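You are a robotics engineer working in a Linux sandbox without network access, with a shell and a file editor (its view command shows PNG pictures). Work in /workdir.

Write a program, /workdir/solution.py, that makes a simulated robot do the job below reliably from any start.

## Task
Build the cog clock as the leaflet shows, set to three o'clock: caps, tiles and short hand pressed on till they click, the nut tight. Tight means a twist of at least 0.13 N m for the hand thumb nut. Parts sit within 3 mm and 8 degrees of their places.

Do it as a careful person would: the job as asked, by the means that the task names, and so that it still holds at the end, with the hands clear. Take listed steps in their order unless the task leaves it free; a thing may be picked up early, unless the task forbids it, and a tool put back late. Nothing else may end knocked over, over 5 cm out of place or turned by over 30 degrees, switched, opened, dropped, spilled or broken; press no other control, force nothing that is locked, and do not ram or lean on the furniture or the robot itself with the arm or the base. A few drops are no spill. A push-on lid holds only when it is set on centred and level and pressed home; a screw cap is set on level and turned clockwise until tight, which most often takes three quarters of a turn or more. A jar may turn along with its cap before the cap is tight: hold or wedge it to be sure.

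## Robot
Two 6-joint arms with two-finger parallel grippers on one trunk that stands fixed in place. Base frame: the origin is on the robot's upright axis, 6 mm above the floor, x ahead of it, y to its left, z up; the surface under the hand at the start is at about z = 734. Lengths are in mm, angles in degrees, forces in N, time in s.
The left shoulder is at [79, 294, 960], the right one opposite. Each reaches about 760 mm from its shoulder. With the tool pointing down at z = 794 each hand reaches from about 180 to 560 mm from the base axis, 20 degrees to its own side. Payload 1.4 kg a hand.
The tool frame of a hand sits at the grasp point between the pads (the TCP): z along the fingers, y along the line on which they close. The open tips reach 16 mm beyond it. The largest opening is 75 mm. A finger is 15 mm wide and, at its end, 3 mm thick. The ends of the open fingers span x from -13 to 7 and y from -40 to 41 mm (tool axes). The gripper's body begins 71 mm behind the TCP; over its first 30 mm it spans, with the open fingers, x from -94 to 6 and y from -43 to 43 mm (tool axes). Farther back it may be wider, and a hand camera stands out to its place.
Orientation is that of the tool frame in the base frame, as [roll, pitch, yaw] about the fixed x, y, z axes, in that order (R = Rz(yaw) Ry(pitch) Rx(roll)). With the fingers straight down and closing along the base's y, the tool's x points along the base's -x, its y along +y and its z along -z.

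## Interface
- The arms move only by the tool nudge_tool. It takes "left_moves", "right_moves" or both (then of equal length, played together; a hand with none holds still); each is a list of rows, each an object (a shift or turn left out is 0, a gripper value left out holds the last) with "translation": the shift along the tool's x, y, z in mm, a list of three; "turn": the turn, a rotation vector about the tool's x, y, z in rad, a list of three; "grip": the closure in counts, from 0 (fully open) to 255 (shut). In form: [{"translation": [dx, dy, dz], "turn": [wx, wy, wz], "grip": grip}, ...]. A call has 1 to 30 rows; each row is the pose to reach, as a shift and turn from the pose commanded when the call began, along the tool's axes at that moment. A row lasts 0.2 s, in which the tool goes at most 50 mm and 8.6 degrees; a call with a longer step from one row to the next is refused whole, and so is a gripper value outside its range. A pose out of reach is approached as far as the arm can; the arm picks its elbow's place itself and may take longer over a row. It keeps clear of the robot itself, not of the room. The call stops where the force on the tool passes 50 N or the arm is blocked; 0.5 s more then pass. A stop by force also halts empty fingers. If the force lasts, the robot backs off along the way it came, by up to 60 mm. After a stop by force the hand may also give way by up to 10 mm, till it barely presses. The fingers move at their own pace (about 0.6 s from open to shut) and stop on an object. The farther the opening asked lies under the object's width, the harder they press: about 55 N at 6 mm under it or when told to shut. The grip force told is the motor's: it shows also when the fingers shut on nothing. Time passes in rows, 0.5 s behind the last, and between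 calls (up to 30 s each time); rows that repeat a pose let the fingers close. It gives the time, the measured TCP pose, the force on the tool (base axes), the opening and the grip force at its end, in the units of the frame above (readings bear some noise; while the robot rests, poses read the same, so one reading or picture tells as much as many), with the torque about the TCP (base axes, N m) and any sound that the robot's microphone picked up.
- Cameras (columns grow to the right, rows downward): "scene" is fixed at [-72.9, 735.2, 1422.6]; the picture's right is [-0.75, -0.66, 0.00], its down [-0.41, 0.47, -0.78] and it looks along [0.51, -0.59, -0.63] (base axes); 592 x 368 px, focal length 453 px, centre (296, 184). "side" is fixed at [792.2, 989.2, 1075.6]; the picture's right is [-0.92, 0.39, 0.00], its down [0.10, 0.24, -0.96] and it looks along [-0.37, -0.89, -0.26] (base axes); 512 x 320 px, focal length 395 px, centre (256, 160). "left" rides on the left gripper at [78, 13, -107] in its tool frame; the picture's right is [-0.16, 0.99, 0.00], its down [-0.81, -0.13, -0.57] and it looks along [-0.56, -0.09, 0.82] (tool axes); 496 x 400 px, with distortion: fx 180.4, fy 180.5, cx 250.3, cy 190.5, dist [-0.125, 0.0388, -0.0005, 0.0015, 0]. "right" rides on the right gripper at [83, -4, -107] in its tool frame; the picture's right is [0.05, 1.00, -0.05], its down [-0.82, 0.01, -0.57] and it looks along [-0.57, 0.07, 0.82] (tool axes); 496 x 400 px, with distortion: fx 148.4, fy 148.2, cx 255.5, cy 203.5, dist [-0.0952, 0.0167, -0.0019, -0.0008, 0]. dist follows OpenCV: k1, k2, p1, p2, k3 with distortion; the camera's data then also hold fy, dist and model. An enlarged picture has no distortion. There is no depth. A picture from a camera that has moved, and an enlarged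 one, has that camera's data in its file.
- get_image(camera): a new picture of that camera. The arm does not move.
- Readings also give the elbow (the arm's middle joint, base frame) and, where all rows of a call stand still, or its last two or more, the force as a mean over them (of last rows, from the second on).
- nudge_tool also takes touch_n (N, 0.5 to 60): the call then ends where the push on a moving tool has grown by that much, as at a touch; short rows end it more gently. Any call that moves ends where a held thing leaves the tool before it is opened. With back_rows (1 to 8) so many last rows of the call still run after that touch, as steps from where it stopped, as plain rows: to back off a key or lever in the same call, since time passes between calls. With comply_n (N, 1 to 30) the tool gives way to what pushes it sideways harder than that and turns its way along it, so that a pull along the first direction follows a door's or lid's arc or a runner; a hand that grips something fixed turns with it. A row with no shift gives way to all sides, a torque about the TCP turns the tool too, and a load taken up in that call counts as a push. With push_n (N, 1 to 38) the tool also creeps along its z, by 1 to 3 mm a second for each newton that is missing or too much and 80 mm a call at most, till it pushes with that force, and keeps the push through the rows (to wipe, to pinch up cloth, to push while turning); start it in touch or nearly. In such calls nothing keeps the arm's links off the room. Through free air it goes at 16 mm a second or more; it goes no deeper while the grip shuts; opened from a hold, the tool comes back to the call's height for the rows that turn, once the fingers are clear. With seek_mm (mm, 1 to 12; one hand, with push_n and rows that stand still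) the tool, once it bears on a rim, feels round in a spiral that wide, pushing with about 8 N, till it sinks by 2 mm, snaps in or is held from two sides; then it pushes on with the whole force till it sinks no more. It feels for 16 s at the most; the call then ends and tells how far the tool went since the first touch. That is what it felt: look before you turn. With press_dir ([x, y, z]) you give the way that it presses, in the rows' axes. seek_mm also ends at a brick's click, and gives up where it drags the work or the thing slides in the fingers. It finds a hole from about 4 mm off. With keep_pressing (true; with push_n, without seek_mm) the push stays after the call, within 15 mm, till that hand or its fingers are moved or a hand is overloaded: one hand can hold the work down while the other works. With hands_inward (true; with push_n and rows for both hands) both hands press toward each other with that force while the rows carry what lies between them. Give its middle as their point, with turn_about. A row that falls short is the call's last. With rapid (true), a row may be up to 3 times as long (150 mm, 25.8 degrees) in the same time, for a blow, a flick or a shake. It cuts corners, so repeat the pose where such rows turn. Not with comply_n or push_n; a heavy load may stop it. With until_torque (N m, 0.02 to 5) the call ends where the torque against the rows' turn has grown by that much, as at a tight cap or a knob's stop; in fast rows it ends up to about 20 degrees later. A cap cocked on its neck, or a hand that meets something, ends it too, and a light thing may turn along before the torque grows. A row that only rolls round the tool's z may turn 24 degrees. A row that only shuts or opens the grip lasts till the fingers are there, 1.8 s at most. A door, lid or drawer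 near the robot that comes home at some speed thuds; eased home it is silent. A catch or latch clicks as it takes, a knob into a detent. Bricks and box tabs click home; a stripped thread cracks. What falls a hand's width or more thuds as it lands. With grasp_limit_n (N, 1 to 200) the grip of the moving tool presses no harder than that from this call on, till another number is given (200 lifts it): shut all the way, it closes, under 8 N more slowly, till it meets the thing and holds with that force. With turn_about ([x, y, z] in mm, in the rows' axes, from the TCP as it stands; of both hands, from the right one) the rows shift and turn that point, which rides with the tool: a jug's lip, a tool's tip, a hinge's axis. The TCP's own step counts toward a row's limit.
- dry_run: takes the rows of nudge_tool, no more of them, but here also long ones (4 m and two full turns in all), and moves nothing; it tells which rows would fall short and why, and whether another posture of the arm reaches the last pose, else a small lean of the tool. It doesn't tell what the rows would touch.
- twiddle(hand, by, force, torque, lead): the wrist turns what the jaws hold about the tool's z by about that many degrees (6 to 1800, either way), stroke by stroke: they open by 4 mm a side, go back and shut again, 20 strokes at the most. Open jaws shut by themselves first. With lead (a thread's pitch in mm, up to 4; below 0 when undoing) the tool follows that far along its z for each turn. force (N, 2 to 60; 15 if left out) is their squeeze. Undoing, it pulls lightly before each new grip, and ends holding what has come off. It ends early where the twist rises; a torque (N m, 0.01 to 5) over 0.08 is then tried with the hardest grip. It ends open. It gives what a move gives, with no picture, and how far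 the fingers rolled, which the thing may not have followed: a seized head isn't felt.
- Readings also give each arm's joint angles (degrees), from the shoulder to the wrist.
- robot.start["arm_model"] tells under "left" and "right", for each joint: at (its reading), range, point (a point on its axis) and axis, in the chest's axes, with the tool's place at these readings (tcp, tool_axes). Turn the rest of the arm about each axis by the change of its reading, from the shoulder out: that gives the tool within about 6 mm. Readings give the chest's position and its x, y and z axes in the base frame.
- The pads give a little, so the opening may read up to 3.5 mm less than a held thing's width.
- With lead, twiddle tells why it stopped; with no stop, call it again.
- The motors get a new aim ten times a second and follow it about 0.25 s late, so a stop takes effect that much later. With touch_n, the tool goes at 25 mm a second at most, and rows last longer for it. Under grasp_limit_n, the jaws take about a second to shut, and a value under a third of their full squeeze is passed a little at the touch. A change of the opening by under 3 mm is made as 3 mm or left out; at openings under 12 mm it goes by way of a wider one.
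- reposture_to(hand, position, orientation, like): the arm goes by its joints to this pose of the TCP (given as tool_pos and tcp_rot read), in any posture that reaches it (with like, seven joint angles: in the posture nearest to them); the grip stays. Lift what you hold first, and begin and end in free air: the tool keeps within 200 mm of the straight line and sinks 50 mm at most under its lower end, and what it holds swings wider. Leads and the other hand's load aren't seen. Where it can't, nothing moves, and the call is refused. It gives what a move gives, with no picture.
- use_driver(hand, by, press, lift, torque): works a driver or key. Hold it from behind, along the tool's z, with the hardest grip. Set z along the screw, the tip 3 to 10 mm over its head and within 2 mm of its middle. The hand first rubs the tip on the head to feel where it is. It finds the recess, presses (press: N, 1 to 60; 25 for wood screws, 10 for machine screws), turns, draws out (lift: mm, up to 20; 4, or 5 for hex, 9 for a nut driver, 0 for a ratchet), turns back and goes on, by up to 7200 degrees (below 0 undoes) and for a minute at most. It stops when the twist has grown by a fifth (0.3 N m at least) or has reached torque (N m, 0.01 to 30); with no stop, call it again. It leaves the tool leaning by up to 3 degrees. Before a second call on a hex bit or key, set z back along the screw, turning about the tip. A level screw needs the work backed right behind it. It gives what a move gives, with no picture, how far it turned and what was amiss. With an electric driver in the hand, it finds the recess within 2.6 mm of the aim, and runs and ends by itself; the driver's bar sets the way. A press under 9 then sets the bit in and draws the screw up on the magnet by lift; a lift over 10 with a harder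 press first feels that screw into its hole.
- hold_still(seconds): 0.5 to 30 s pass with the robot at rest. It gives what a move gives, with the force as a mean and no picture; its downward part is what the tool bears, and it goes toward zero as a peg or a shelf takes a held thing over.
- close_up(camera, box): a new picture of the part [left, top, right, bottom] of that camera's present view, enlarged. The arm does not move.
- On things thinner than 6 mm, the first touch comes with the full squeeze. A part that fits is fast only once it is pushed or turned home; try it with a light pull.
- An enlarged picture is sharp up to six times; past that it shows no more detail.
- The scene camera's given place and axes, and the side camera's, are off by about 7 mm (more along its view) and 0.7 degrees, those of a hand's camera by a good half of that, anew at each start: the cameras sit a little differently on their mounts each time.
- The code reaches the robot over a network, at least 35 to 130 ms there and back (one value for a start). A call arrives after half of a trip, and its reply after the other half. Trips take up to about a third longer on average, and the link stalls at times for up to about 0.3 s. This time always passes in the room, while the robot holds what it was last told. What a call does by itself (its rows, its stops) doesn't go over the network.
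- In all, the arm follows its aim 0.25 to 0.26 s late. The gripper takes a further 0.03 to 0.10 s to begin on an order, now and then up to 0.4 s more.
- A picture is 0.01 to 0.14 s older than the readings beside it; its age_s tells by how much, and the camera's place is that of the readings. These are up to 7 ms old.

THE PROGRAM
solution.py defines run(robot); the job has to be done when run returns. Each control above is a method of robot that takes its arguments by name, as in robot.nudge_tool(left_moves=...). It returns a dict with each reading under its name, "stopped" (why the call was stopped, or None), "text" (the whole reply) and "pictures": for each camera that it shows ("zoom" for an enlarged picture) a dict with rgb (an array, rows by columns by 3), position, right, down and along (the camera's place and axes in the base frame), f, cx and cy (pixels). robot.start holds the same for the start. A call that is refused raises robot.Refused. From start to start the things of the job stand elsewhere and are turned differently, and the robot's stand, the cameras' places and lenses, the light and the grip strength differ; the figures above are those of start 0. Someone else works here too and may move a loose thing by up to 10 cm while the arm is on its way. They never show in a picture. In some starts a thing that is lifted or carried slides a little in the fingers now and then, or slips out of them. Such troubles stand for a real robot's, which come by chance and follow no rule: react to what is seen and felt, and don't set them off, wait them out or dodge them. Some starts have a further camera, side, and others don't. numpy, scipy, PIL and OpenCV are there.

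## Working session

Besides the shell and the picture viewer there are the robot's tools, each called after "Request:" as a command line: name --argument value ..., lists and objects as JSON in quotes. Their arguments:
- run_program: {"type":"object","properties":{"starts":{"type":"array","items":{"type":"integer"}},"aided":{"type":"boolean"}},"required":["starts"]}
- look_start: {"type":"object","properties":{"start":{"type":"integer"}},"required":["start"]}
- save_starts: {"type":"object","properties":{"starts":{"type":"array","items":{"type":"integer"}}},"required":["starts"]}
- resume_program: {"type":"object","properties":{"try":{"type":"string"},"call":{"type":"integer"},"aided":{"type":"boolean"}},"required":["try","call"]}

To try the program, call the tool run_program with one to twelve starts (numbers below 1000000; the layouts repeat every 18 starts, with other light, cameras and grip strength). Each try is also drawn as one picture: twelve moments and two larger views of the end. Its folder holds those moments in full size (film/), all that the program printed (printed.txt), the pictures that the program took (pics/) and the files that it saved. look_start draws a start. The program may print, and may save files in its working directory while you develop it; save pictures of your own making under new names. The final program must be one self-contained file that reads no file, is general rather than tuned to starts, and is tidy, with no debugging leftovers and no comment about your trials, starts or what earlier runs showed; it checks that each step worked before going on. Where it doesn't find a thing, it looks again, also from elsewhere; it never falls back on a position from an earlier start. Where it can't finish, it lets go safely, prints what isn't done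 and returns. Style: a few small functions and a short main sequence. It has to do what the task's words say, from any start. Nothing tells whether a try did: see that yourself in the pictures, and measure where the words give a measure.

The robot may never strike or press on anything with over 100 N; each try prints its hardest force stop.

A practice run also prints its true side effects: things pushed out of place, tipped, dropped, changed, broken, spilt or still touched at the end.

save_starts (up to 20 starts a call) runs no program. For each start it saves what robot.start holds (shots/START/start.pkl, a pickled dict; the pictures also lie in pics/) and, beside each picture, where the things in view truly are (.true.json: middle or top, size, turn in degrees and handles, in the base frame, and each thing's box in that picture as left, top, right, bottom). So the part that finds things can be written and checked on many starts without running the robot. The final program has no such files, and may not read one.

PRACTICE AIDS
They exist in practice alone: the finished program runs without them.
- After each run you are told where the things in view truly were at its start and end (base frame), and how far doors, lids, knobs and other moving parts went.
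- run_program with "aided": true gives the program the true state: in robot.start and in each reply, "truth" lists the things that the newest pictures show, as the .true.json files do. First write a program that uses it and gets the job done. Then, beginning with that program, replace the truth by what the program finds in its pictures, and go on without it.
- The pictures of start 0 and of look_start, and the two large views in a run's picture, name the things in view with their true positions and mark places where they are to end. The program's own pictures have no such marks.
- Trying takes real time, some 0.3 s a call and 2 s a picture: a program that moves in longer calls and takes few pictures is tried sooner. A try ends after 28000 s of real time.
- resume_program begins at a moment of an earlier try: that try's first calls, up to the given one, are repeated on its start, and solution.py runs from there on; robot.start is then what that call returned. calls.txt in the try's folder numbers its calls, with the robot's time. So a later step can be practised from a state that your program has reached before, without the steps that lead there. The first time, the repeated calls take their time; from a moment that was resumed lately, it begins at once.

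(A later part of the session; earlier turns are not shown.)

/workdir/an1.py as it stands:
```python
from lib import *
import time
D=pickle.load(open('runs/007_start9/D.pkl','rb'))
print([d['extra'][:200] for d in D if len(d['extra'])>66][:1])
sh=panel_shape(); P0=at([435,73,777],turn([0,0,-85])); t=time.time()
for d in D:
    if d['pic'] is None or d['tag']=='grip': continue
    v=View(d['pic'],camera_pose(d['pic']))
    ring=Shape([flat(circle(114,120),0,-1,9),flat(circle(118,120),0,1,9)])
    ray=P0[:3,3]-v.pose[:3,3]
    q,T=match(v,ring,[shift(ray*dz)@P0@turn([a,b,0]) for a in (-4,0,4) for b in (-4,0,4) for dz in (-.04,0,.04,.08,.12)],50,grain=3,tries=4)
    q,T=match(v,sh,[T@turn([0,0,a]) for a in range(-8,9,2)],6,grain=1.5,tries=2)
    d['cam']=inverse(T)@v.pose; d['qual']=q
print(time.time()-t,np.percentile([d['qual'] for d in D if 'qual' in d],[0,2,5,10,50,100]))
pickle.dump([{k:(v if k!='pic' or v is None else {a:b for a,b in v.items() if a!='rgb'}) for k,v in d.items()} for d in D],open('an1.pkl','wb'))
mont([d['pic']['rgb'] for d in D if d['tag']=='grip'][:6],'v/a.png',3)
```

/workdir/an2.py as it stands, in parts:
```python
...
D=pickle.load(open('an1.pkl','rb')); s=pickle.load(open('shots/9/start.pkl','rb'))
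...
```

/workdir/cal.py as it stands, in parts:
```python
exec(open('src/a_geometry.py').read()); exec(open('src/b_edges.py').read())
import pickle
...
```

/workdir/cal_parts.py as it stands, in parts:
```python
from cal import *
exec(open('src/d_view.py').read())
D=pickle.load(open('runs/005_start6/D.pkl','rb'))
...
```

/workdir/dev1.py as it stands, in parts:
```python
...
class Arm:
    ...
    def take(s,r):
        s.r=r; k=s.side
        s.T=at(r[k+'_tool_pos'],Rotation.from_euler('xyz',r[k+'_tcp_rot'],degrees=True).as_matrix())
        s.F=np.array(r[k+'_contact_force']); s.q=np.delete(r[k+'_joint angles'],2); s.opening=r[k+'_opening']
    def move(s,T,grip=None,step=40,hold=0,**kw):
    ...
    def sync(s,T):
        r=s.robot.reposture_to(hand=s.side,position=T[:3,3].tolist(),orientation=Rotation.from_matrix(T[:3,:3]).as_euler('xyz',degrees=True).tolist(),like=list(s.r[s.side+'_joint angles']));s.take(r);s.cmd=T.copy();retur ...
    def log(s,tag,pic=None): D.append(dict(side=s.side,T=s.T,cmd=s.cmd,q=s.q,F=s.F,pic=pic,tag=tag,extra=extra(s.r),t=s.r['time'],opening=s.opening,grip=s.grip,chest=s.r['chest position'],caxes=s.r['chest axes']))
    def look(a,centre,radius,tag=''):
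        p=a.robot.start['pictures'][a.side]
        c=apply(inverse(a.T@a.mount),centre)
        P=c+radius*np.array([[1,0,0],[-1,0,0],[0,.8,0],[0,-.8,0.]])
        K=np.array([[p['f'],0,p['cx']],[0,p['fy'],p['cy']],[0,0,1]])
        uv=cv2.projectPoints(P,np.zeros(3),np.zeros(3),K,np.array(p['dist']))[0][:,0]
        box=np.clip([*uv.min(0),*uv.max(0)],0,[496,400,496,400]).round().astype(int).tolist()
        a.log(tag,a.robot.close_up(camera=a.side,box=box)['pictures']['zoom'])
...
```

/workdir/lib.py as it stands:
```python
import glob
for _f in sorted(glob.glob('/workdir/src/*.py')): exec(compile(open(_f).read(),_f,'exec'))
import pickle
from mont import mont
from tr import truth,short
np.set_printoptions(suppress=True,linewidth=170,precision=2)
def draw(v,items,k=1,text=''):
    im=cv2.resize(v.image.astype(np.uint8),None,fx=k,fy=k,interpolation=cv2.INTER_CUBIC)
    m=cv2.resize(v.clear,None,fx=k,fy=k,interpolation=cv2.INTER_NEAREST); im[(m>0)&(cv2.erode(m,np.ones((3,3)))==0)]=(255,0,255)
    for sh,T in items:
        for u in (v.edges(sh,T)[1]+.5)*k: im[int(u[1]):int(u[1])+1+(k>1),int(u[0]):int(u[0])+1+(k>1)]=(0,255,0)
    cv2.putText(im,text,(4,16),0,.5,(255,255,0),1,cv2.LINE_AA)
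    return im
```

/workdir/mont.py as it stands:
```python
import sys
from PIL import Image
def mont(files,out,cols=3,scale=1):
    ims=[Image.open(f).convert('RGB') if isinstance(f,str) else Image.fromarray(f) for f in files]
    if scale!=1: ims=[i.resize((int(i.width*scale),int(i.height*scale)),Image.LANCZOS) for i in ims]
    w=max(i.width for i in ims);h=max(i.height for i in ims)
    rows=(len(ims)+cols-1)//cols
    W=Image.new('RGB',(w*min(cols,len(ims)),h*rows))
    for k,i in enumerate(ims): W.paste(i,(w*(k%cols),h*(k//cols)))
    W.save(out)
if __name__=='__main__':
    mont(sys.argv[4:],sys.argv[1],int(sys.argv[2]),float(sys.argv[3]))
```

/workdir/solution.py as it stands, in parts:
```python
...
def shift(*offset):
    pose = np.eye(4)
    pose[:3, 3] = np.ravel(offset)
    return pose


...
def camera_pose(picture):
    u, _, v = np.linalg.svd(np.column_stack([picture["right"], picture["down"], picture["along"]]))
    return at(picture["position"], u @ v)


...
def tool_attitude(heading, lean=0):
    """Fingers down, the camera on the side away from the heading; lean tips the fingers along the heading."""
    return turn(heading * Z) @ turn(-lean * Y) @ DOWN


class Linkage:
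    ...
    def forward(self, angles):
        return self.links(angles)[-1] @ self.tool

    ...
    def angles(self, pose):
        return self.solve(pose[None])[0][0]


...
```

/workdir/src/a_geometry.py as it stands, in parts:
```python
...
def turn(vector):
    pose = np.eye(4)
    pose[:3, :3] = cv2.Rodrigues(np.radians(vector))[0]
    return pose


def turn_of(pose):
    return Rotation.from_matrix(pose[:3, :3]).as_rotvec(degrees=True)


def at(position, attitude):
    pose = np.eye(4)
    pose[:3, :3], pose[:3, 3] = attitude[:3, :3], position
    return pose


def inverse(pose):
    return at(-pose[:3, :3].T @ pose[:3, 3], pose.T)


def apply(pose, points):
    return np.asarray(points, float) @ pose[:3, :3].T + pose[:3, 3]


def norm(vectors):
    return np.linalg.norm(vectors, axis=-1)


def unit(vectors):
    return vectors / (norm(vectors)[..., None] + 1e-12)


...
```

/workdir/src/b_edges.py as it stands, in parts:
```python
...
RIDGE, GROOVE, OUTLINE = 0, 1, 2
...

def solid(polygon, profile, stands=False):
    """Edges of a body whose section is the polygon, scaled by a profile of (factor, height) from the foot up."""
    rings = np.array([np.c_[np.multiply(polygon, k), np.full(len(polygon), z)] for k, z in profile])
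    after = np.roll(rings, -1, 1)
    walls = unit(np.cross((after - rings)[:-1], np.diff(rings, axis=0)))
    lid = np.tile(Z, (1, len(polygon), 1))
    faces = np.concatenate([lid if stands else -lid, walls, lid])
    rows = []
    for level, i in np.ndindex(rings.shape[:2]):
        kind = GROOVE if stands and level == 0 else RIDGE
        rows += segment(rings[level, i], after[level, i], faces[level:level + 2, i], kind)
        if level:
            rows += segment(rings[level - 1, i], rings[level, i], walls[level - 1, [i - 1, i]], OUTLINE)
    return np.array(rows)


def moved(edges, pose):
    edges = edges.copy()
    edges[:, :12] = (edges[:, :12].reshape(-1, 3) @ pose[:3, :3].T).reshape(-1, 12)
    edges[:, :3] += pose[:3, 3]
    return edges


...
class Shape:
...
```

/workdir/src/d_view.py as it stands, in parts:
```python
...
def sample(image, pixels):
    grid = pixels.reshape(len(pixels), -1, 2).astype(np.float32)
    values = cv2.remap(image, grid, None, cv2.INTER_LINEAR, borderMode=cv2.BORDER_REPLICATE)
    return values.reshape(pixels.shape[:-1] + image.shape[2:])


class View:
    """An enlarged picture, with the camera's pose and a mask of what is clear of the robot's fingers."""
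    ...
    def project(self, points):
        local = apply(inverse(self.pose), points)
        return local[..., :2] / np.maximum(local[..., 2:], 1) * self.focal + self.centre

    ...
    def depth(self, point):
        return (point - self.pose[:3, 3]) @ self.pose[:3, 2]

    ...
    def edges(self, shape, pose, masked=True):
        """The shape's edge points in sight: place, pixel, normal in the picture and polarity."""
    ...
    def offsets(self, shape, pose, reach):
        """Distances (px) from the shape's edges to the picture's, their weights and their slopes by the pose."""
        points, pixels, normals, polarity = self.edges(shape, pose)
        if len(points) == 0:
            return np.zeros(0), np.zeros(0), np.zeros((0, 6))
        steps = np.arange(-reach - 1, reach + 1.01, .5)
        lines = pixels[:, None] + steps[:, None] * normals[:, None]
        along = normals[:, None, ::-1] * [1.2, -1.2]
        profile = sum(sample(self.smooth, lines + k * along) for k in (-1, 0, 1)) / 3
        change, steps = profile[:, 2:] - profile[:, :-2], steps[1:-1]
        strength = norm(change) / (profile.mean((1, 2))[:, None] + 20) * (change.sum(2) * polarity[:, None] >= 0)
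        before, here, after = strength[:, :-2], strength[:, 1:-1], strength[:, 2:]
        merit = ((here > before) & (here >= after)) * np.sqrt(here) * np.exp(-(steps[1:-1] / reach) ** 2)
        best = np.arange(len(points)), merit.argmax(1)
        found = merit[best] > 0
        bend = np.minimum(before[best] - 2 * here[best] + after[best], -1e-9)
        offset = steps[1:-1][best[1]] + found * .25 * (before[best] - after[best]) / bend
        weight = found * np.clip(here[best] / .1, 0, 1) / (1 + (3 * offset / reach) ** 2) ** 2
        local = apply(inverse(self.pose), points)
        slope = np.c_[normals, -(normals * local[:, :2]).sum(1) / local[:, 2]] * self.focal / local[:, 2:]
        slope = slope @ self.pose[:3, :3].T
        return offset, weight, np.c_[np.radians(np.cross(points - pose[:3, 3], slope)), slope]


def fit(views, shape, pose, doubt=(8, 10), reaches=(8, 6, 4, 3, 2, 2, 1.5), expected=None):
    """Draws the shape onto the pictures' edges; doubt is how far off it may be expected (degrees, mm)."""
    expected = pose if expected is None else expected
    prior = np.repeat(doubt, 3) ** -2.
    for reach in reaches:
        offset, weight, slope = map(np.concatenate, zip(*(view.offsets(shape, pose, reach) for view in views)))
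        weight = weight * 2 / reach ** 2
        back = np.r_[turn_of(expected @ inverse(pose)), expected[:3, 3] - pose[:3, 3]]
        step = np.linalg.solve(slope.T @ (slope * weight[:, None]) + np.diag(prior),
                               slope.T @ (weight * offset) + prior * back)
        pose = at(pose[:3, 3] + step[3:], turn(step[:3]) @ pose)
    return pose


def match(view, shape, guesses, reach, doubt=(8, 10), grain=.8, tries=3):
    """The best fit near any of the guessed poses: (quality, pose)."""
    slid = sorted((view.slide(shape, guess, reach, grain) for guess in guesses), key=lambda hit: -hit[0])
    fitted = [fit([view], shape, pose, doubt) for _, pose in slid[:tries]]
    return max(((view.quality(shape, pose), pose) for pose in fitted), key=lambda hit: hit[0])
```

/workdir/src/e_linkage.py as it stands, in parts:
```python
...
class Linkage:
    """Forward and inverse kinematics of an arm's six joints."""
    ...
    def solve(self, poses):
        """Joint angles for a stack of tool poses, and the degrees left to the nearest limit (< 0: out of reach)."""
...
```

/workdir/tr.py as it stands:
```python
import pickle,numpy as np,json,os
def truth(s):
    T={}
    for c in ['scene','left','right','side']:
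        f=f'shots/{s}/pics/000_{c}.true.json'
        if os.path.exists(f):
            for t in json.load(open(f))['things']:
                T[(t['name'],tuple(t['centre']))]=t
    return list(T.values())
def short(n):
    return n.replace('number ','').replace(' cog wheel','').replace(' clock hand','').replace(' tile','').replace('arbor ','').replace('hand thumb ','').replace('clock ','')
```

```bash
cd /workdir; python3 - <<'EOF'
s=open('src/d_view.py').read()
a=s.index('def fit(');b=s.index('def match(')
s=s[:a]+'''def fit(views, shape, pose, doubt=(8, 10), reaches=(8, 5, 3, 2), expected=None):
    """Draws the shape onto the pictures' edges; doubt is how far off it may be expected (degrees, mm)."""
    expected = pose if expected is None else expected
    prior = np.repeat(doubt, 3) ** -2.
    for reach in reaches:
        for _ in range(5):
            offset, weight, slope = map(np.concatenate, zip(*(view.offsets(shape, pose, reach) for view in views)))
            weight = weight * 2 / reach ** 2
            back = np.r_[turn_of(expected @ inverse(pose)), expected[:3, 3] - pose[:3, 3]]
            step = np.linalg.solve(slope.T @ (slope * weight[:, None]) + np.diag(prior),
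                                   slope.T @ (weight * offset) + prior * back)
            pose = at(pose[:3, 3] + step[3:], turn(step[:3]) @ pose)
            if np.all(abs(slope @ step) < reach / 15):
                break
    return pose


'''+s[b:]
s=s.replace("(1 + (3 * offset / reach) ** 2) ** 2","(1 + (2 * offset / reach) ** 2) ** 2")
s+='''def fit_rim(view, pose, radius, span):
    """Moves a rough pose of the panel so that its brass rim lies on the ring that the picture shows."""
    a, radii = np.radians(np.arange(0, 360, 3)), radius + np.arange(-span, span, .7)
    pixels = view.project(apply(pose, radii[:, None] * np.c_[np.cos(a), np.sin(a), 0 * a][:, None]))
    colour = np.log(sample(view.smooth, pixels) + 10)
    rise = colour[:, 4:] - colour[:, :-4]
    brass = np.clip(rise[..., 0], 0, 1) * (rise[..., 0] - rise[..., 2]) * sample(view.clear, pixels[:, 2:-2])
    rows = np.flatnonzero(brass.max(1) > .03)
    if len(rows) < 20:
        return pose
    columns, a = brass[rows].argmax(1) + 2, a[rows]
    waves = np.c_[1 + 0 * a, np.cos(a), np.sin(a), np.cos(2 * a), np.sin(2 * a)]
    draws = np.random.default_rng(0).integers(len(rows), size=(300, 6))
    ovals = (np.linalg.pinv(waves[draws]) @ radii[columns][draws][..., None])[..., 0]
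    close = abs(ovals @ waves.T - radii[columns]) < 2
    rays, eye = view.rays(pixels[rows, columns][close[close.sum(1).argmax()]]), view.pose[:3, 3]

    def misfit(change):
        back = inverse(pose @ at(change[3:], turn(change[:3])))
        origin, directions = apply(back, eye), rays @ back[:3, :3].T
        hits = origin - directions * origin[2] / directions[:, 2:]
        return np.r_[norm(hits) - radius, change * np.repeat([.15, .02], 3)]

    change = least_squares(misfit, np.zeros(6), loss="soft_l1").x
    return pose @ at(change[3:], turn(change[:3]))


'''
open('src/d_view.py','w').write(s)
s=open('an1.py').read()
a=s.index('    ring=');b=s.index('    q,T=match(v,sh')
s=s[:a]+"    T=fit_rim(v,fit_rim(v,P0,114,50),114,12)\n"+s[b:]
open('an1.py','w').write(s)
EOF
python3 an1.py | tail -n 1; python3 an2.py
```

```text
32.81720590591431 [0.44 0.45 0.45 0.45 0.47 0.57]
left 24 raw [4.09 3.79 1.8  3.02 1.82 0.93]
0 [0.83 0.79 0.43 0.46 0.74 0.81] off [-0.05 -0.4   2.98  0.83] mount [10.08 -2.37 -4.41 -0.22 -2.9   3.6 ] pan [-7.83  5.16  6.09  0.29] s 0.9637 [0. 0. 0. 0. 0. 0.]
1 [0.85 0.73 0.43 0.5  0.55 0.8 ] off [-0.18 -0.75  2.75  0.82] mount [10.02 -3.95 -2.77 -0.26 -2.86  3.6 ] pan [-7.7   5.13  4.07  0.3 ] s 0.9635 [0.02 0.06 0.59 0.73 0.   0.  ]
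2 [0.68 0.67 0.41 0.61 0.52 0.79] off [-0.19 -0.98 -7.24  0.81] mount [10.01 -3.97 -2.7  -0.3  -2.83  3.59] pan [-7.66  5.16  4.05  0.33] s 0.9636 [ 0.02  0.11  0.31 -1.55 10.19  0.32]
cmd  [ 0.5  1.   1.5  2.   1.6  1.2  0.8  0.4  0.  -0.5 -1.  -2.   0. ]
0 read-cmd [-0.1  -0.14 -0.27 -0.09  0.   -0.08 -0.07 -0.02 -0.04 -0.04 -0.02 -0.08 -0.14]
  true-read [-0.19 -0.2  -0.16 -0.16  0.16  0.18  0.15  0.14  0.16  0.16  0.1   0.12 -0.11]
1 read-cmd [-0.51 -0.23 -0.52 -0.16  0.18 -0.03  0.38  0.42  0.09  0.55  0.74  0.74 -0.18]
  true-read [0.24 0.2  0.12 0.21 0.23 0.34 0.28 0.34 0.31 0.35 0.29 0.26 0.21]
2 read-cmd [ 0.2  -0.08  0.02 -0.09  0.03 -0.12 -0.32 -0.54 -0.47 -0.67 -0.81 -0.1   0.08]
  true-read [-0.71 -0.99 -0.86 -0.64 -0.62 -0.79 -0.76 -0.66 -0.72 -0.82 -0.73 -0.99 -0.81]
cmd  [ 1.   2.   3.   4.   3.2  2.4  1.6  0.8  0.  -1.  -2.  -4.   0. ]
3 read-cmd [-0.21 -0.29 -0.06 -0.72  0.07  0.42  0.68  0.75  0.57  0.57  0.53  0.86 -0.89]
  true-read [3.12 2.93 2.97 2.9  2.91 3.07 3.1  3.2  3.45 3.39 3.33 3.45 3.23]
4 read-cmd [-0.76 -0.76 -0.7  -0.69  0.12  0.4   0.6   0.35  0.54  0.5   0.43  0.7  -0.77]
  true-read [0.66 0.7  0.72 0.63 0.69 0.83 0.87 0.94 0.9  0.94 0.96 1.01 0.59]
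5 read-cmd [-0.61 -0.68 -0.66 -0.71  0.13  0.81  0.74  0.65  0.72  0.92  0.99  0.99 -0.91]
  true-read [-0.17 -0.12 -0.15 -0.16 -0.1   0.06  0.02  0.05 -0.01  0.03 -0.02  0.05 -0.23]
right 24 raw [1.14 0.99 1.04 0.96 0.85 1.04]
0 [0.74 0.73 0.57 0.41 0.49 0.93] off [ 0.17  0.04  0.93 -0.93] mount [ 2.32  2.02 -2.28 -0.14 -1.57  1.82] pan [-4.93  5.08  3.98  0.52] s 0.9573 [0. 0. 0. 0. 0. 0.]
1 [0.73 0.71 0.54 0.41 0.42 0.93] off [ 0.64  0.45  0.58 -0.93] mount [ 2.26  0.81 -1.14 -0.14 -1.58  1.82] pan [-4.13  5.86  1.29  0.51] s 0.9577 [-0.03 -0.1   0.46  0.6   0.    0.  ]
2 [0.73 0.71 0.54 0.41 0.42 0.93] off [ 0.65  0.42  0.57 -0.93] mount [ 2.24  0.76 -1.05 -0.15 -1.58  1.82] pan [-4.11  5.88  1.28  0.51] s 0.9576 [-0.03 -0.09  0.47 -0.3   0.01  0.13]
```

```bash
cd /workdir
cat > t2.py <<'EOF'
def main(robot):
    a=Arm(robot,'left'); rng=np.random.default_rng(0)
    T=at([440,150,860],tool_attitude(-20,5)); a.sync(T); a.move(T,hold=3); q0=a.k.angles(T)
    def play(qs,**kw):
        rows=[]
        for q in qs:
            M=inverse(a.cmd)@a.k.forward(q); rows.append({'translation':M[:3,3].tolist(),'turn':np.radians(turn_of(M)).tolist()})
        a.take(robot.nudge_tool(left_moves=rows,**kw)); a.cmd=a.k.forward(qs[-1])
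    for j in range(4):
        for d in list(np.arange(.1,1.55,.1))+list(np.arange(1.4,-.35,-.1)):
            play([q0+np.eye(6)[j]*d]); a.log(f'ramp{j}')
    F=np.array([.2,.5,.45,.7,.7,.8])
    for name,amps in [('none',[]),('d1',np.linspace(1.8,.5,8)*(-1)**np.arange(8)),('d2',np.repeat(np.linspace(1.6,.5,8)*(-1)**np.arange(8),2)),('d3',np.linspace(2.2,.6,20)*(-1)**np.arange(20))]:
        for k in range(8):
            q=q0+rng.normal(0,2,6); play([(q+q0)/2,q]); play([(q+q0)/2,q0]+[q0+F*x for x in amps]+[q0]); a.log(name)
    T=at([330,200,790],tool_attitude(-20,0)); a.move(shift(0,0,70)@T,grip=255); a.move(T)
    for k in range(40):
        a.move(shift(0,0,-2)@a.cmd,hold=2); a.log('press')
        if a.F[2]>33: break
    for k in range(8):
        a.move(shift(0,0,3)@a.cmd,hold=2); a.log('press')
EOF
cat src/[a-e]_*.py dev1.py t2.py > solution.py
```

```text
(no output)
```

Request:
run_program --starts '[9]'

```text
start 9: the program ran to its end; ended at 286 s after 230 calls; force stops 0; side effects: none; picture: runs/008_start9/film.png
truly, at the start (base frame, mm): copper cog wheel middle [246.0, 302.0, 754.0], turned 107.0 degrees; silver cog wheel middle [468.0, 410.0, 756.0], turned -18.0 degrees; teal cog wheel middle [581.0, 270.0, 752.0], turned -52.0 degrees; gold cog wheel middle [314.0, 369.0, 756.0], turned 89.0 degrees; red cog wheel middle [400.0, 249.0, 756.0], turned 109.0 degrees; blue cog wheel middle [450.0, 324.0, 756.0], turned -69.0 degrees; long clock hand middle [595.0, -153.0, 754.0], turned 24.0 degrees; arbor cap middle [303.0, 43.0, 756.0], turned -107.0 degrees; arbor cap middle [365.0, -56.0, 756.0], turned 81.0 degrees; number twelve tile middle [400.0, -269.0, 755.0], turned -36.0 degrees; number three tile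 middle [292.0, -8.0, 755.0], turned -105.0 degrees; number six tile middle [427.0, -308.0, 751.0], turned 83.0 degrees; number nine tile middle [339.0, -269.0, 755.0], turned 104.0 degrees; short clock hand middle [458.0, -87.0, 755.0], turned 51.0 degrees; hand thumb nut middle [368.0, -135.0, 755.0], turned 143.0 degrees; clock panel middle [445.0, 74.0, 795.0], turned -85.0 degrees
truly, at the end (base frame, mm): copper cog wheel middle [246.0, 302.0, 753.0], turned 107.0 degrees; silver cog wheel middle [468.0, 410.0, 756.0], turned -18.0 degrees; teal cog wheel middle [581.0, 270.0, 752.0], turned -52.0 degrees; gold cog wheel middle [314.0, 370.0, 756.0], turned 89.0 degrees; red cog wheel middle [400.0, 249.0, 756.0], turned 109.0 degrees; blue cog wheel middle [449.0, 324.0, 756.0], turned -69.0 degrees; long clock hand middle [595.0, -153.0, 754.0], turned 24.0 degrees; arbor cap middle [303.0, 43.0, 756.0], turned -107.0 degrees; arbor cap middle [365.0, -56.0, 756.0], turned 81.0 degrees; number twelve tile middle [400.0, -269.0, 755.0], turned -36.0 degrees; number three tile middle [292.0, -8.0, 755.0], turned -105.0 degrees; number six tile middle [427.0, -308.0, 751.0], turned 83.0 degrees; number nine tile middle [339.0, -269.0, 755.0], turned 104.0 degrees; short clock hand middle [458.0, -87.0, 755.0], turned 51.0 degrees; hand thumb nut middle [368.0, -135.0, 755.0], turned 143.0 degrees; clock board middle [430.0, 73.0, 745.0], turned -85.0 degrees
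```

```bash
cd /workdir; python3 -c "
from lib import *
D=pickle.load(open('runs/008_start9/D.pkl','rb'))
np.set_printoptions(precision=1)
for j in range(4):
    P=np.array([d['T'][:3,3] for d in D if d['tag']==f'ramp{j}']);u=unit(P[14]-P[0]);print(j,' '.join(f'{x:.1f}' for x in (P-P[0])@u))
np.set_printoptions(precision=2)
for n in ('none','d1','d2','d3'):
    P=np.array([(d['T']-d['cmd'])[:3,3] for d in D if d['tag']==n]);print(n,P.mean(0),P.std(0))
np.set_printoptions(precision=1)
s=pickle.load(open('shots/9/start.pkl','rb'));k=Linkage(s['arm_model']['left'],s['chest position'])
for d in [d for d in D if d['tag']=='press'][6::2]: print(d['cmd'][2,3].round(),d['T'][:3,3],d['F'],d['q']-k.angles(d['cmd']))
print(d['extra'])
"
```

```text
0 0.0 0.1 0.2 0.4 1.8 2.6 2.6 3.6 5.1 5.2 6.4 7.7 7.4 8.2 8.2 8.2 7.4 6.9 6.5 6.2 5.7 4.8 4.8 3.6 3.6 1.2 1.2 0.3 0.3 -0.1 -1.2 -1.2 -2.2
1 0.0 -0.9 -0.5 0.5 0.7 2.0 2.9 3.9 3.9 4.7 5.2 5.6 5.6 7.1 8.0 7.6 7.6 6.6 6.4 5.5 5.8 5.1 4.9 4.6 4.3 4.3 3.5 2.7 2.6 0.4 0.4 -0.1 -1.3
2 0.0 0.0 0.3 0.6 0.8 0.8 3.1 3.3 5.6 3.3 3.4 4.8 6.3 6.9 10.2 9.5 8.0 6.9 3.9 3.9 2.0 1.8 1.5 1.5 1.5 -0.2 -0.4 -2.7 -0.5 -1.7 -4.2 -5.9 -5.9
3 0.0 1.1 1.3 1.4 2.6 1.4 0.9 1.6 2.1 2.7 4.2 4.2 2.6 3.1 4.3 4.2 4.3 3.0 2.9 4.4 4.2 4.2 4.2 4.1 3.5 3.5 2.9 2.8 1.9 1.3 0.8 0.7 0.4
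none [-1.21 -0.59 -1.04] [2.14 1.6  1.44]
d1 [-0.71  0.25 -0.62] [0.85 0.44 0.91]
d2 [-0.16 -0.02 -0.01] [0.88 0.56 0.66]
d3 [-0.39  0.09  0.21] [0.86 0.45 0.72]
776.0 [329.5 199.8 776.8] [-0.8  0.   2.5] [ 0.1 -0.2  0.   0.1  0.2  0.5]
772.0 [328.9 199.9 773.5] [-2.1  0.5  1.7] [ 0.1 -0.3  0.1  0.3  0.2  0.5]
768.0 [328.3 199.9 769.7] [-2.7  0.8  2.1] [ 0.1 -0.4  0.1  0.3  0.2  0.5]
764.0 [329.2 199.6 765.7] [-1.8 -0.1  1.9] [ 0.1 -0.4  0.1  0.3  0.2  0.5]
760.0 [328.7 200.2 764.6] [-2.2  0.5 13. ] [ 0.1 -0.7 -0.1  1.   0.2  0.4]
756.0 [328.5 200.  763.8] [ 0.3  0.6 23.7] [ 0.2 -1.2 -0.3  1.9  0.2  0.4]
752.0 [325.7 201.1 762.3] [ 1.9 -1.1 28.6] [ 0.2 -1.4 -0.6  3.2  0.3  0.4]
748.0 [324.1 202.3 759.7] [ 2.4 -2.5 31.2] [-0.  -1.5 -0.7  4.   0.3  0.4]
749.0 [324.4 201.8 760.2] [ 3.3 -1.9 30.9] [ 0.1 -1.6 -0.4  3.5  0.3  0.4]
755.0 [326.4 201.2 763. ] [ 2.7 -2.1 24.5] [ 0.1 -1.2 -0.3  2.4  0.3  0.4]
761.0 [328.8 200.2 764.6] [ 2.7 -1.7 13.7] [ 0.1 -0.6 -0.1  0.9  0.2  0.4]
767.0 [329.  200.1 766.2] [ 1.6 -0.4 -1.6] [ 0.1  0.1  0.1 -0.   0.2  0.4]
left joints allow a turn about the tool's z of: [120.0, -120.0]
```

```bash
cd /workdir
cat > t3.py <<'EOF'
def main(robot):
    a=Arm(robot,'left'); p=robot.start['pictures']['scene']; C=camera_pose(p)
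    def scene(c,r):
        l=apply(inverse(C),c); u=l[:2]/l[2]*p['f']+[p['cx'],p['cy']]; h=r/l[2]*p['f']
        a.log('scene',robot.close_up(camera='scene',box=np.clip([u[0]-h,u[1]-h*.62,u[0]+h,u[1]+h*.62],0,[592,368,592,368]).round().tolist())['pictures']['zoom'])
    P=apply(C,[0,-45,560]); v=P-C[:3,3]; h=np.degrees(np.arctan2(v[1],v[0])); e=np.degrees(np.arcsin(-v[2]/norm(v))); print(P,h,e)
    T=at(P,tool_attitude(h+90)@turn(X*-e)); 
    if abs(unit(v)@T[:3,1])<.99: T=at(P,tool_attitude(h+90)@turn(X*e))
    a.move(T,grip=255,hold=3); scene(apply(a.T,[0,0,-70]),170); scene(apply(a.T,[0,0,-5]),50)
    a.move(at(P,tool_attitude(h,e)),grip=190,hold=3); scene(apply(a.T,[0,0,-70]),170); scene(apply(a.T,[0,0,-5]),50)
    a.move(at([380,330,850],tool_attitude(0)),grip=190,hold=3)
    for g in (190,60): a.move(a.cmd,grip=g,hold=3); a.look(apply(a.T,[0,0,8]),22 if g>100 else 42,'grip')
EOF
cat src/[a-e]_*.py dev1.py t3.py > solution.py
```

```text
(no output)
```

Request:
run_program --starts '[4]'

```text
start 4: the program ran to its end; ended at 14 s after 11 calls; force stops 0; side effects: none; picture: runs/009_start4/film.png
truly, at the start (base frame, mm): copper cog wheel middle [284.0, 198.0, 759.0], turned -7.0 degrees; silver cog wheel middle [461.0, 314.0, 760.0], turned -56.0 degrees; teal cog wheel middle [576.0, 400.0, 757.0], turned -21.0 degrees; gold cog wheel middle [431.0, 240.0, 760.0], turned 98.0 degrees; red cog wheel middle [433.0, 421.0, 756.0], turned 88.0 degrees; blue cog wheel middle [534.0, 305.0, 760.0], turned 34.0 degrees; long clock hand middle [507.0, -265.0, 758.0], turned -23.0 degrees; arbor cap middle [382.0, -219.0, 759.0], turned 50.0 degrees; arbor cap middle [267.0, -160.0, 759.0], turned -123.0 degrees; arbor cap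 middle [272.0, 47.0, 759.0], turned -126.0 degrees; number twelve tile middle [286.0, 87.0, 759.0], turned -51.0 degrees; number three tile middle [284.0, -268.0, 759.0], turned 143.0 degrees; number six tile middle [414.0, -332.0, 748.0], turned 80.0 degrees; number nine tile middle [354.0, -102.0, 759.0], turned 109.0 degrees; short clock hand middle [317.0, -314.0, 758.0], turned -80.0 degrees; hand thumb nut middle [257.0, -223.0, 759.0], turned 139.0 degrees
truly, at the end (base frame, mm): copper cog wheel middle [284.0, 198.0, 759.0], turned -7.0 degrees; silver cog wheel middle [461.0, 314.0, 760.0], turned -56.0 degrees; teal cog wheel middle [576.0, 400.0, 757.0], turned -21.0 degrees; gold cog wheel middle [431.0, 240.0, 760.0], turned 98.0 degrees; red cog wheel middle [433.0, 421.0, 756.0], turned 88.0 degrees; blue cog wheel middle [534.0, 305.0, 760.0], turned 34.0 degrees; long clock hand middle [507.0, -265.0, 758.0], turned -23.0 degrees; arbor cap middle [382.0, -219.0, 759.0], turned 50.0 degrees; arbor cap middle [267.0, -160.0, 759.0], turned -123.0 degrees; arbor cap middle [272.0, 47.0, 759.0], turned -126.0 degrees; number twelve tile middle [286.0, 87.0, 759.0], turned -51.0 degrees; number three tile middle [284.0, -268.0, 759.0], turned 143.0 degrees; number six tile middle [414.0, -332.0, 748.0], turned 80.0 degrees; number nine tile middle [354.0, -102.0, 759.0], turned 109.0 degrees; short clock hand middle [317.0, -314.0, 758.0], turned -80.0 degrees; hand thumb nut middle [257.0, -223.0, 759.0], turned 139.0 degrees
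[ 270.29452594  363.88080914 1017.60818358] -71.82620332142885 17.19589172182562
```

```bash
cd /workdir; python3 -c "
from lib import *
D=pickle.load(open('runs/009_start4/D.pkl','rb'))
out=[]
for d in D:
    v=View(d['pic'],camera_pose(d['pic'])); k=v.focal/v.depth(d['T'][:3,3]); print(round(k,2),v.project(apply(d['T'],[[0,0,0],[0,0,-50],[50,0,0]])).round().tolist(),d['opening'],d['grip']); out.append(d['pic']['rgb'])
mont([out[i] for i in (0,1,4,2,3,5)],'v/a.png',3)
"
```

```text
1.72 [[295.0, 305.0], [295.0, 218.0], [381.0, 305.0]] 0.0 255
5.92 [[293.0, 211.0], [294.0, -88.0], [588.0, 212.0]] 0.0 255
1.61 [[295.0, 285.0], [295.0, 214.0], [295.0, 333.0]] 19.0 190
5.89 [[297.0, 208.0], [298.0, -51.0], [298.0, 387.0]] 19.0 190
11.76 [[246.0, 257.0], [260.0, 761.0], [181.0, -373.0]] 19.0 190
6.06 [[248.0, 225.0], [255.0, 484.0], [215.0, -100.0]] 57.0 60
```

View /workdir/v/a.png

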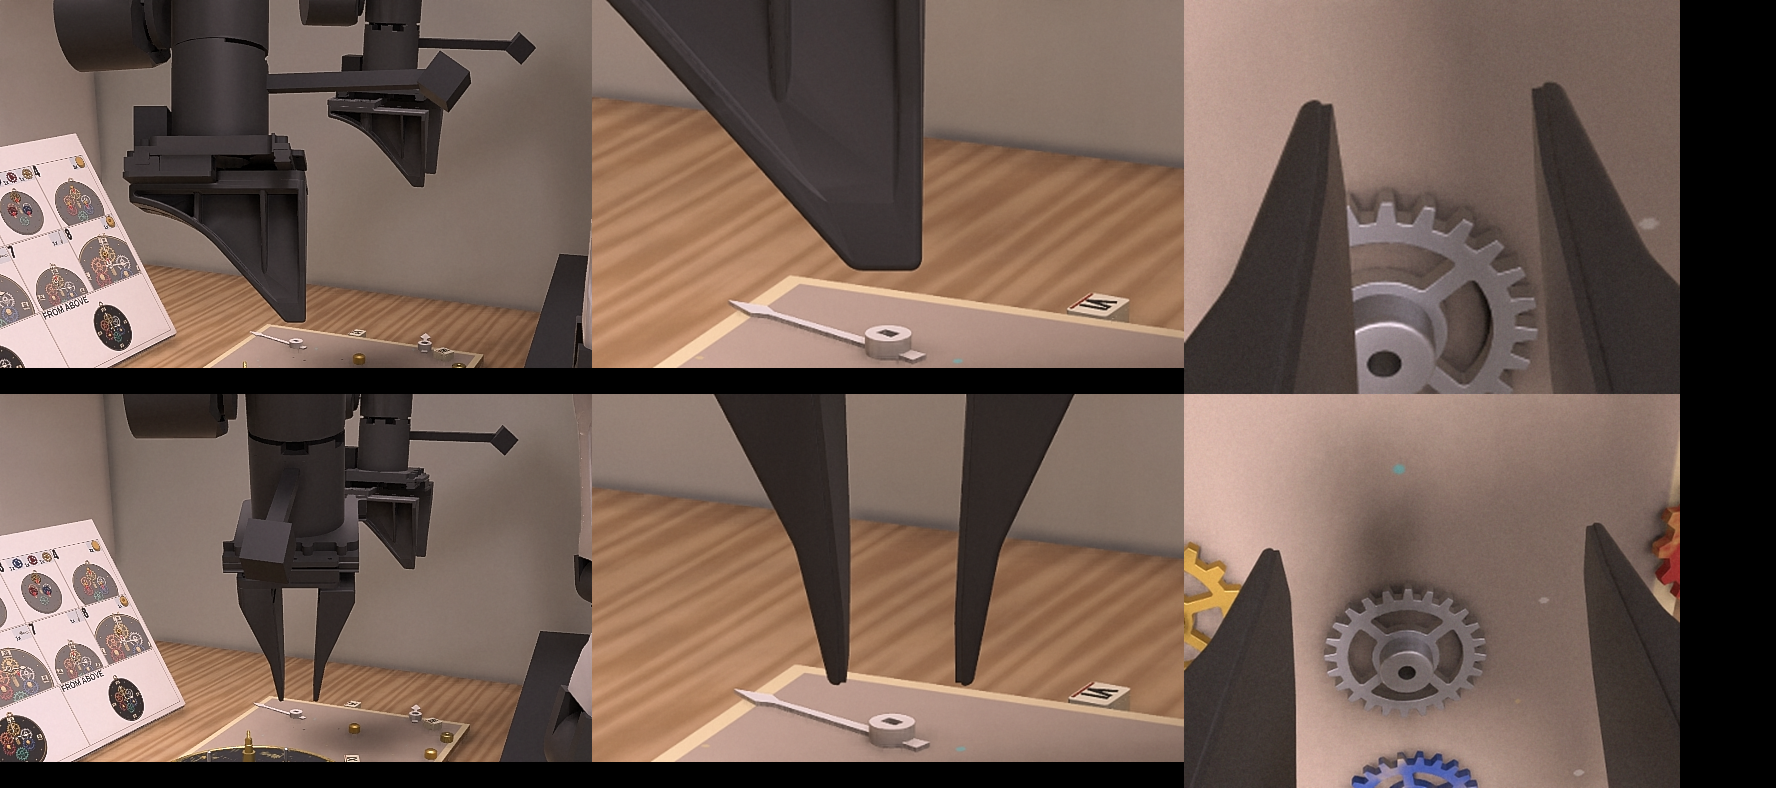

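```bash
cd /workdir
python3 - <<'EOF'
s=open('src/b_edges.py').read()
s=s.replace('''def solid(polygon, profile, stands=False):
    """Edges of a body whose section is the polygon, scaled by a profile of (factor, height) from the foot up."""
    rings = np.array([np.c_[np.multiply(polygon, k), np.full(len(polygon), z)] for k, z in profile])
''','''def loft(sections, stands=False):
    """Edges of a body given by its sections, (polygon, height) from the foot up."""
    rings = np.array([np.c_[polygon, np.full(len(polygon), z)] for polygon, z in sections])
''')
s=s.replace('''def moved(''','''def solid(polygon, profile, stands=False):
    return loft([(np.multiply(polygon, factor), z) for factor, z in profile], stands)


def moved(''')
open('src/b_edges.py','w').write(s)
EOF
cat > cal_finger.py <<'EOF'
from lib import *
def fingers(opening,t0,t1,zk,t2,sl,gap,xb,rx):
    g=opening/2+gap; E=[]
    secs=[(-35,xb-51*sl,6,t2),(zk,xb-(16-zk)*sl,6,t1),(14.5,xb-1.5*sl,6,t0),(16,xb,6-rx,t0-1)]
    for s in (1,-1):
        e=loft([(np.array([(a,s*g),(b,s*g),(b,s*(g+t)),(a,s*(g+min(t,5)))])[::s],z) for z,a,b,t in secs]); e[:,12]=OUTLINE; E.append(e[e[:,2]>-34])
    return Shape(E)
sets=[]
for f in ('runs/007_start9/D.pkl','runs/009_start4/D.pkl'):
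    D=pickle.load(open(f,'rb'))
    for side in ('left','right'):
        S=[(View(d['pic'],inverse(d['T'])@camera_pose(d['pic'])),d['opening']) for d in D if d['tag']=='grip' and d['side']==side and d['opening']>5]
        if S: sets.append(S); print([(d['grip'],d['opening']) for d in D if d['tag']=='grip' and d['side']==side])
par=dict(t0=3,t1=6.5,zk=-9,t2=18,sl=.9,gap=0,xb=-6,rx=1.5); keys=['t0','t1','zk','t2','sl','gap','xb']
poses=[match(S[1][0],fingers(S[1][1],**par),[shift(S[1][0].pose[:3,2]*d) for d in (-6,-3,0,3,6)],10,doubt=(.3,5),grain=.5)[1] for S in sets]
for reach in (8,8,6,6,4,4,3,3,2,2,2,2):
    n=len(keys)+6*len(sets);H=np.diag([1.]*len(keys)+([20]*3+[.01]*3)*len(sets));b=np.zeros(n);st=[]
    for g,S in enumerate(sets):
        b[len(keys)+6*g:][:3]-=20*turn_of(poses[g])
        for v,o in S:
            sh=fingers(o,**par); off,w,sl=v.offsets(sh,poses[g],reach); P=v.edges(sh,poses[g])[0]
            idx=norm(apply(poses[g],sh.edges[:,:3])[None]-P[:,None]).argmin(1); J=np.zeros((len(P),n))
            for j,k in enumerate(keys):
                e2=fingers(o,**{**par,k:par[k]+1e-5}).edges
                if len(e2)==len(sh.edges): J[:,j]=((e2-sh.edges)[idx,:3]*sl[:,3:]).sum(1)/1e-5
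            J[:,len(keys)+6*g:][:,:6]=sl; H+=J.T@(J*w[:,None]); b+=J.T@(w*off); st.append(np.median(abs(off)))
    x=np.linalg.solve(H,b)
    for j,k in enumerate(keys): par[k]+=x[j]
    for g in range(len(sets)): y=x[len(keys)+6*g:]; poses[g]=at(poses[g][:3,3]+y[3:6],turn(y[:3])@poses[g])
print({k:round(float(v),2) for k,v in par.items()},np.array(st)); print([(p[:3,3],turn_of(p)) for p in poses])
mont([draw(sets[g][i][0],[(fingers(sets[g][i][1],**par),poses[g])]) for g,i in ((0,1),(2,0),(2,1))],'v/a.png',3)
EOF
python3 cal_finger.py
```

```text
[(0, 74.9), (60, 56.9), (120, 40.0), (180, 22.1), (220, 9.9), (255, 0.0)]
[(0, 74.9), (60, 56.9), (120, 40.0), (180, 22.1), (220, 9.9), (255, 0.0)]
[(190, 19.0), (60, 57.0)]Traceback (most recent call last):
  File "/workdir/cal_finger.py", line 15, in <module>
    poses=[match(S[1][0],fingers(S[1][1],**par),[shift(S[1][0].pose[:3,2]*d) for d in (-6,-3,0,3,6)],10,doubt=(.3,5),grain=.5)[1] for S in sets]
                         ~~~~~~~^^^^^^^^^^^^^^^
  File "/workdir/cal_finger.py", line 6, in fingers
    e=loft([(np.array([(a,s*g),(b,s*g),(b,s*(g+t)),(a,s*(g+min(t,5)))])[::s],z) for z,a,b,t in secs]); e[:,12]=OUTLINE; E.append(e[e[:,2]>-34])
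  File "/workdir/src/b_edges.py", line 37, in loft
    lid = np.tile(Z, (1, len(polygon), 1))
                             ^^^^^^^
NameError: name 'polygon' is not defined
```

View /workdir/v/a.png

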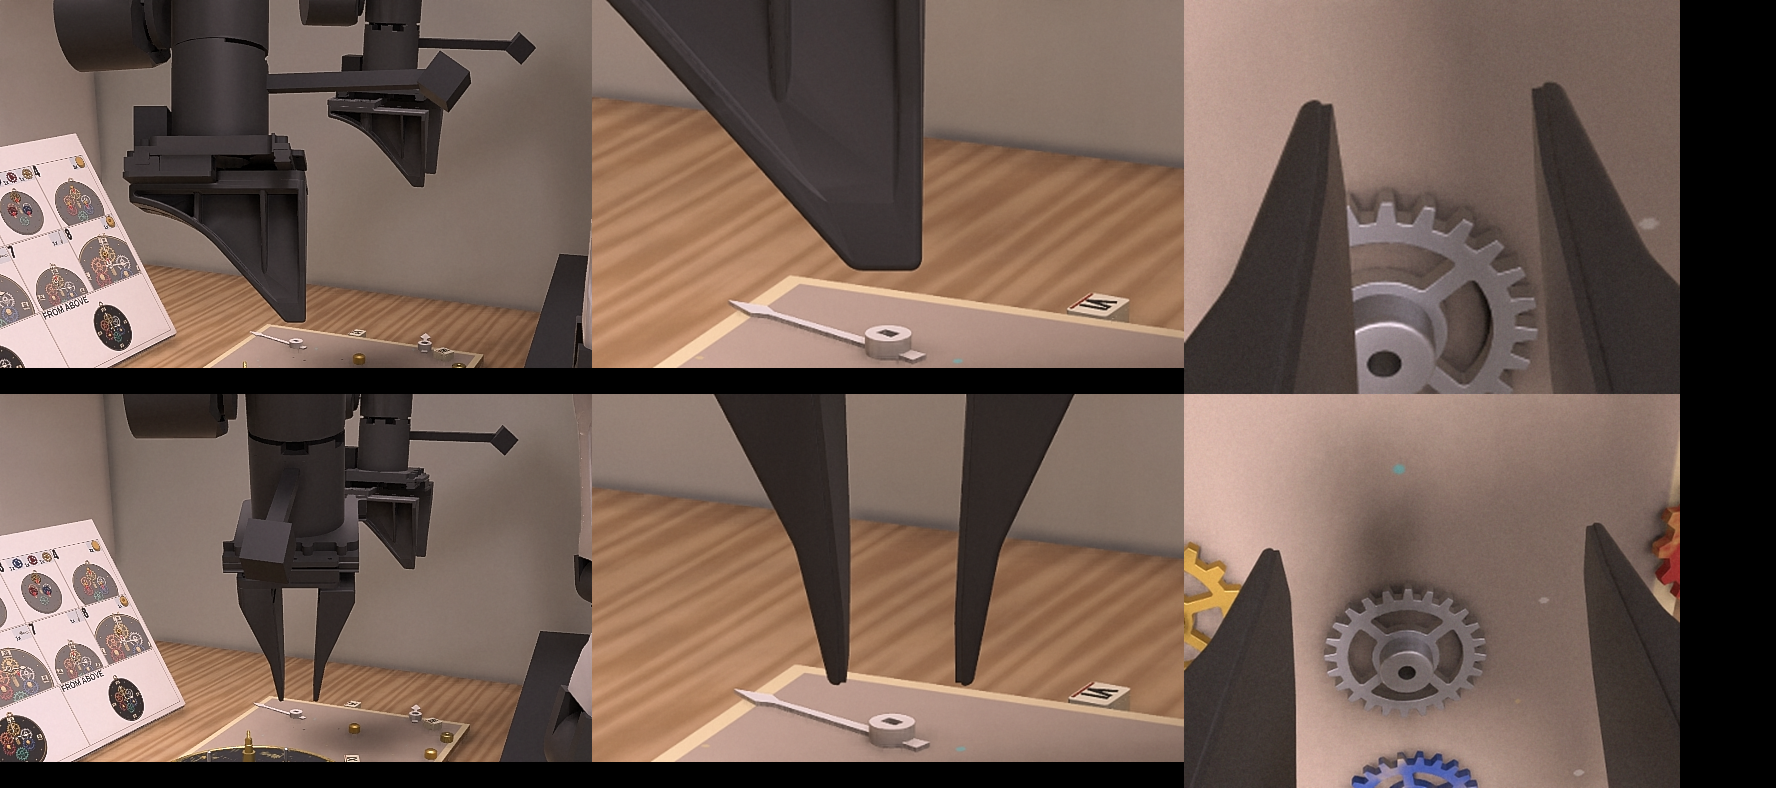

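```bash
cd /workdir; sed -i 's/np.tile(Z, (1, len(polygon), 1))/np.tile(Z, (1, rings.shape[1], 1))/' src/b_edges.py; python3 cal_finger.py
```

```text
[(0, 74.9), (60, 56.9), (120, 40.0), (180, 22.1), (220, 9.9), (255, 0.0)]
[(0, 74.9), (60, 56.9), (120, 40.0), (180, 22.1), (220, 9.9), (255, 0.0)]
[(190, 19.0), (60, 57.0)]
{'t0': 2.54, 't1': 7.45, 'zk': -12.59, 't2': 16.82, 'sl': 0.65, 'gap': 0.21, 'xb': -7.86, 'rx': 1.5} [0.42 0.29 0.28 0.3  0.44 0.46 0.42 0.33 0.54 0.32 0.55 0.6 ]
[(array([-4.88,  0.21, -0.33]), array([ 0.11, -0.11,  0.28])), (array([0.27, 2.84, 1.21]), array([ 0.07, -0.17,  0.08])), (array([-3.89,  0.64,  8.59]), array([ 0.25, -0.01,  0.27]))]
```

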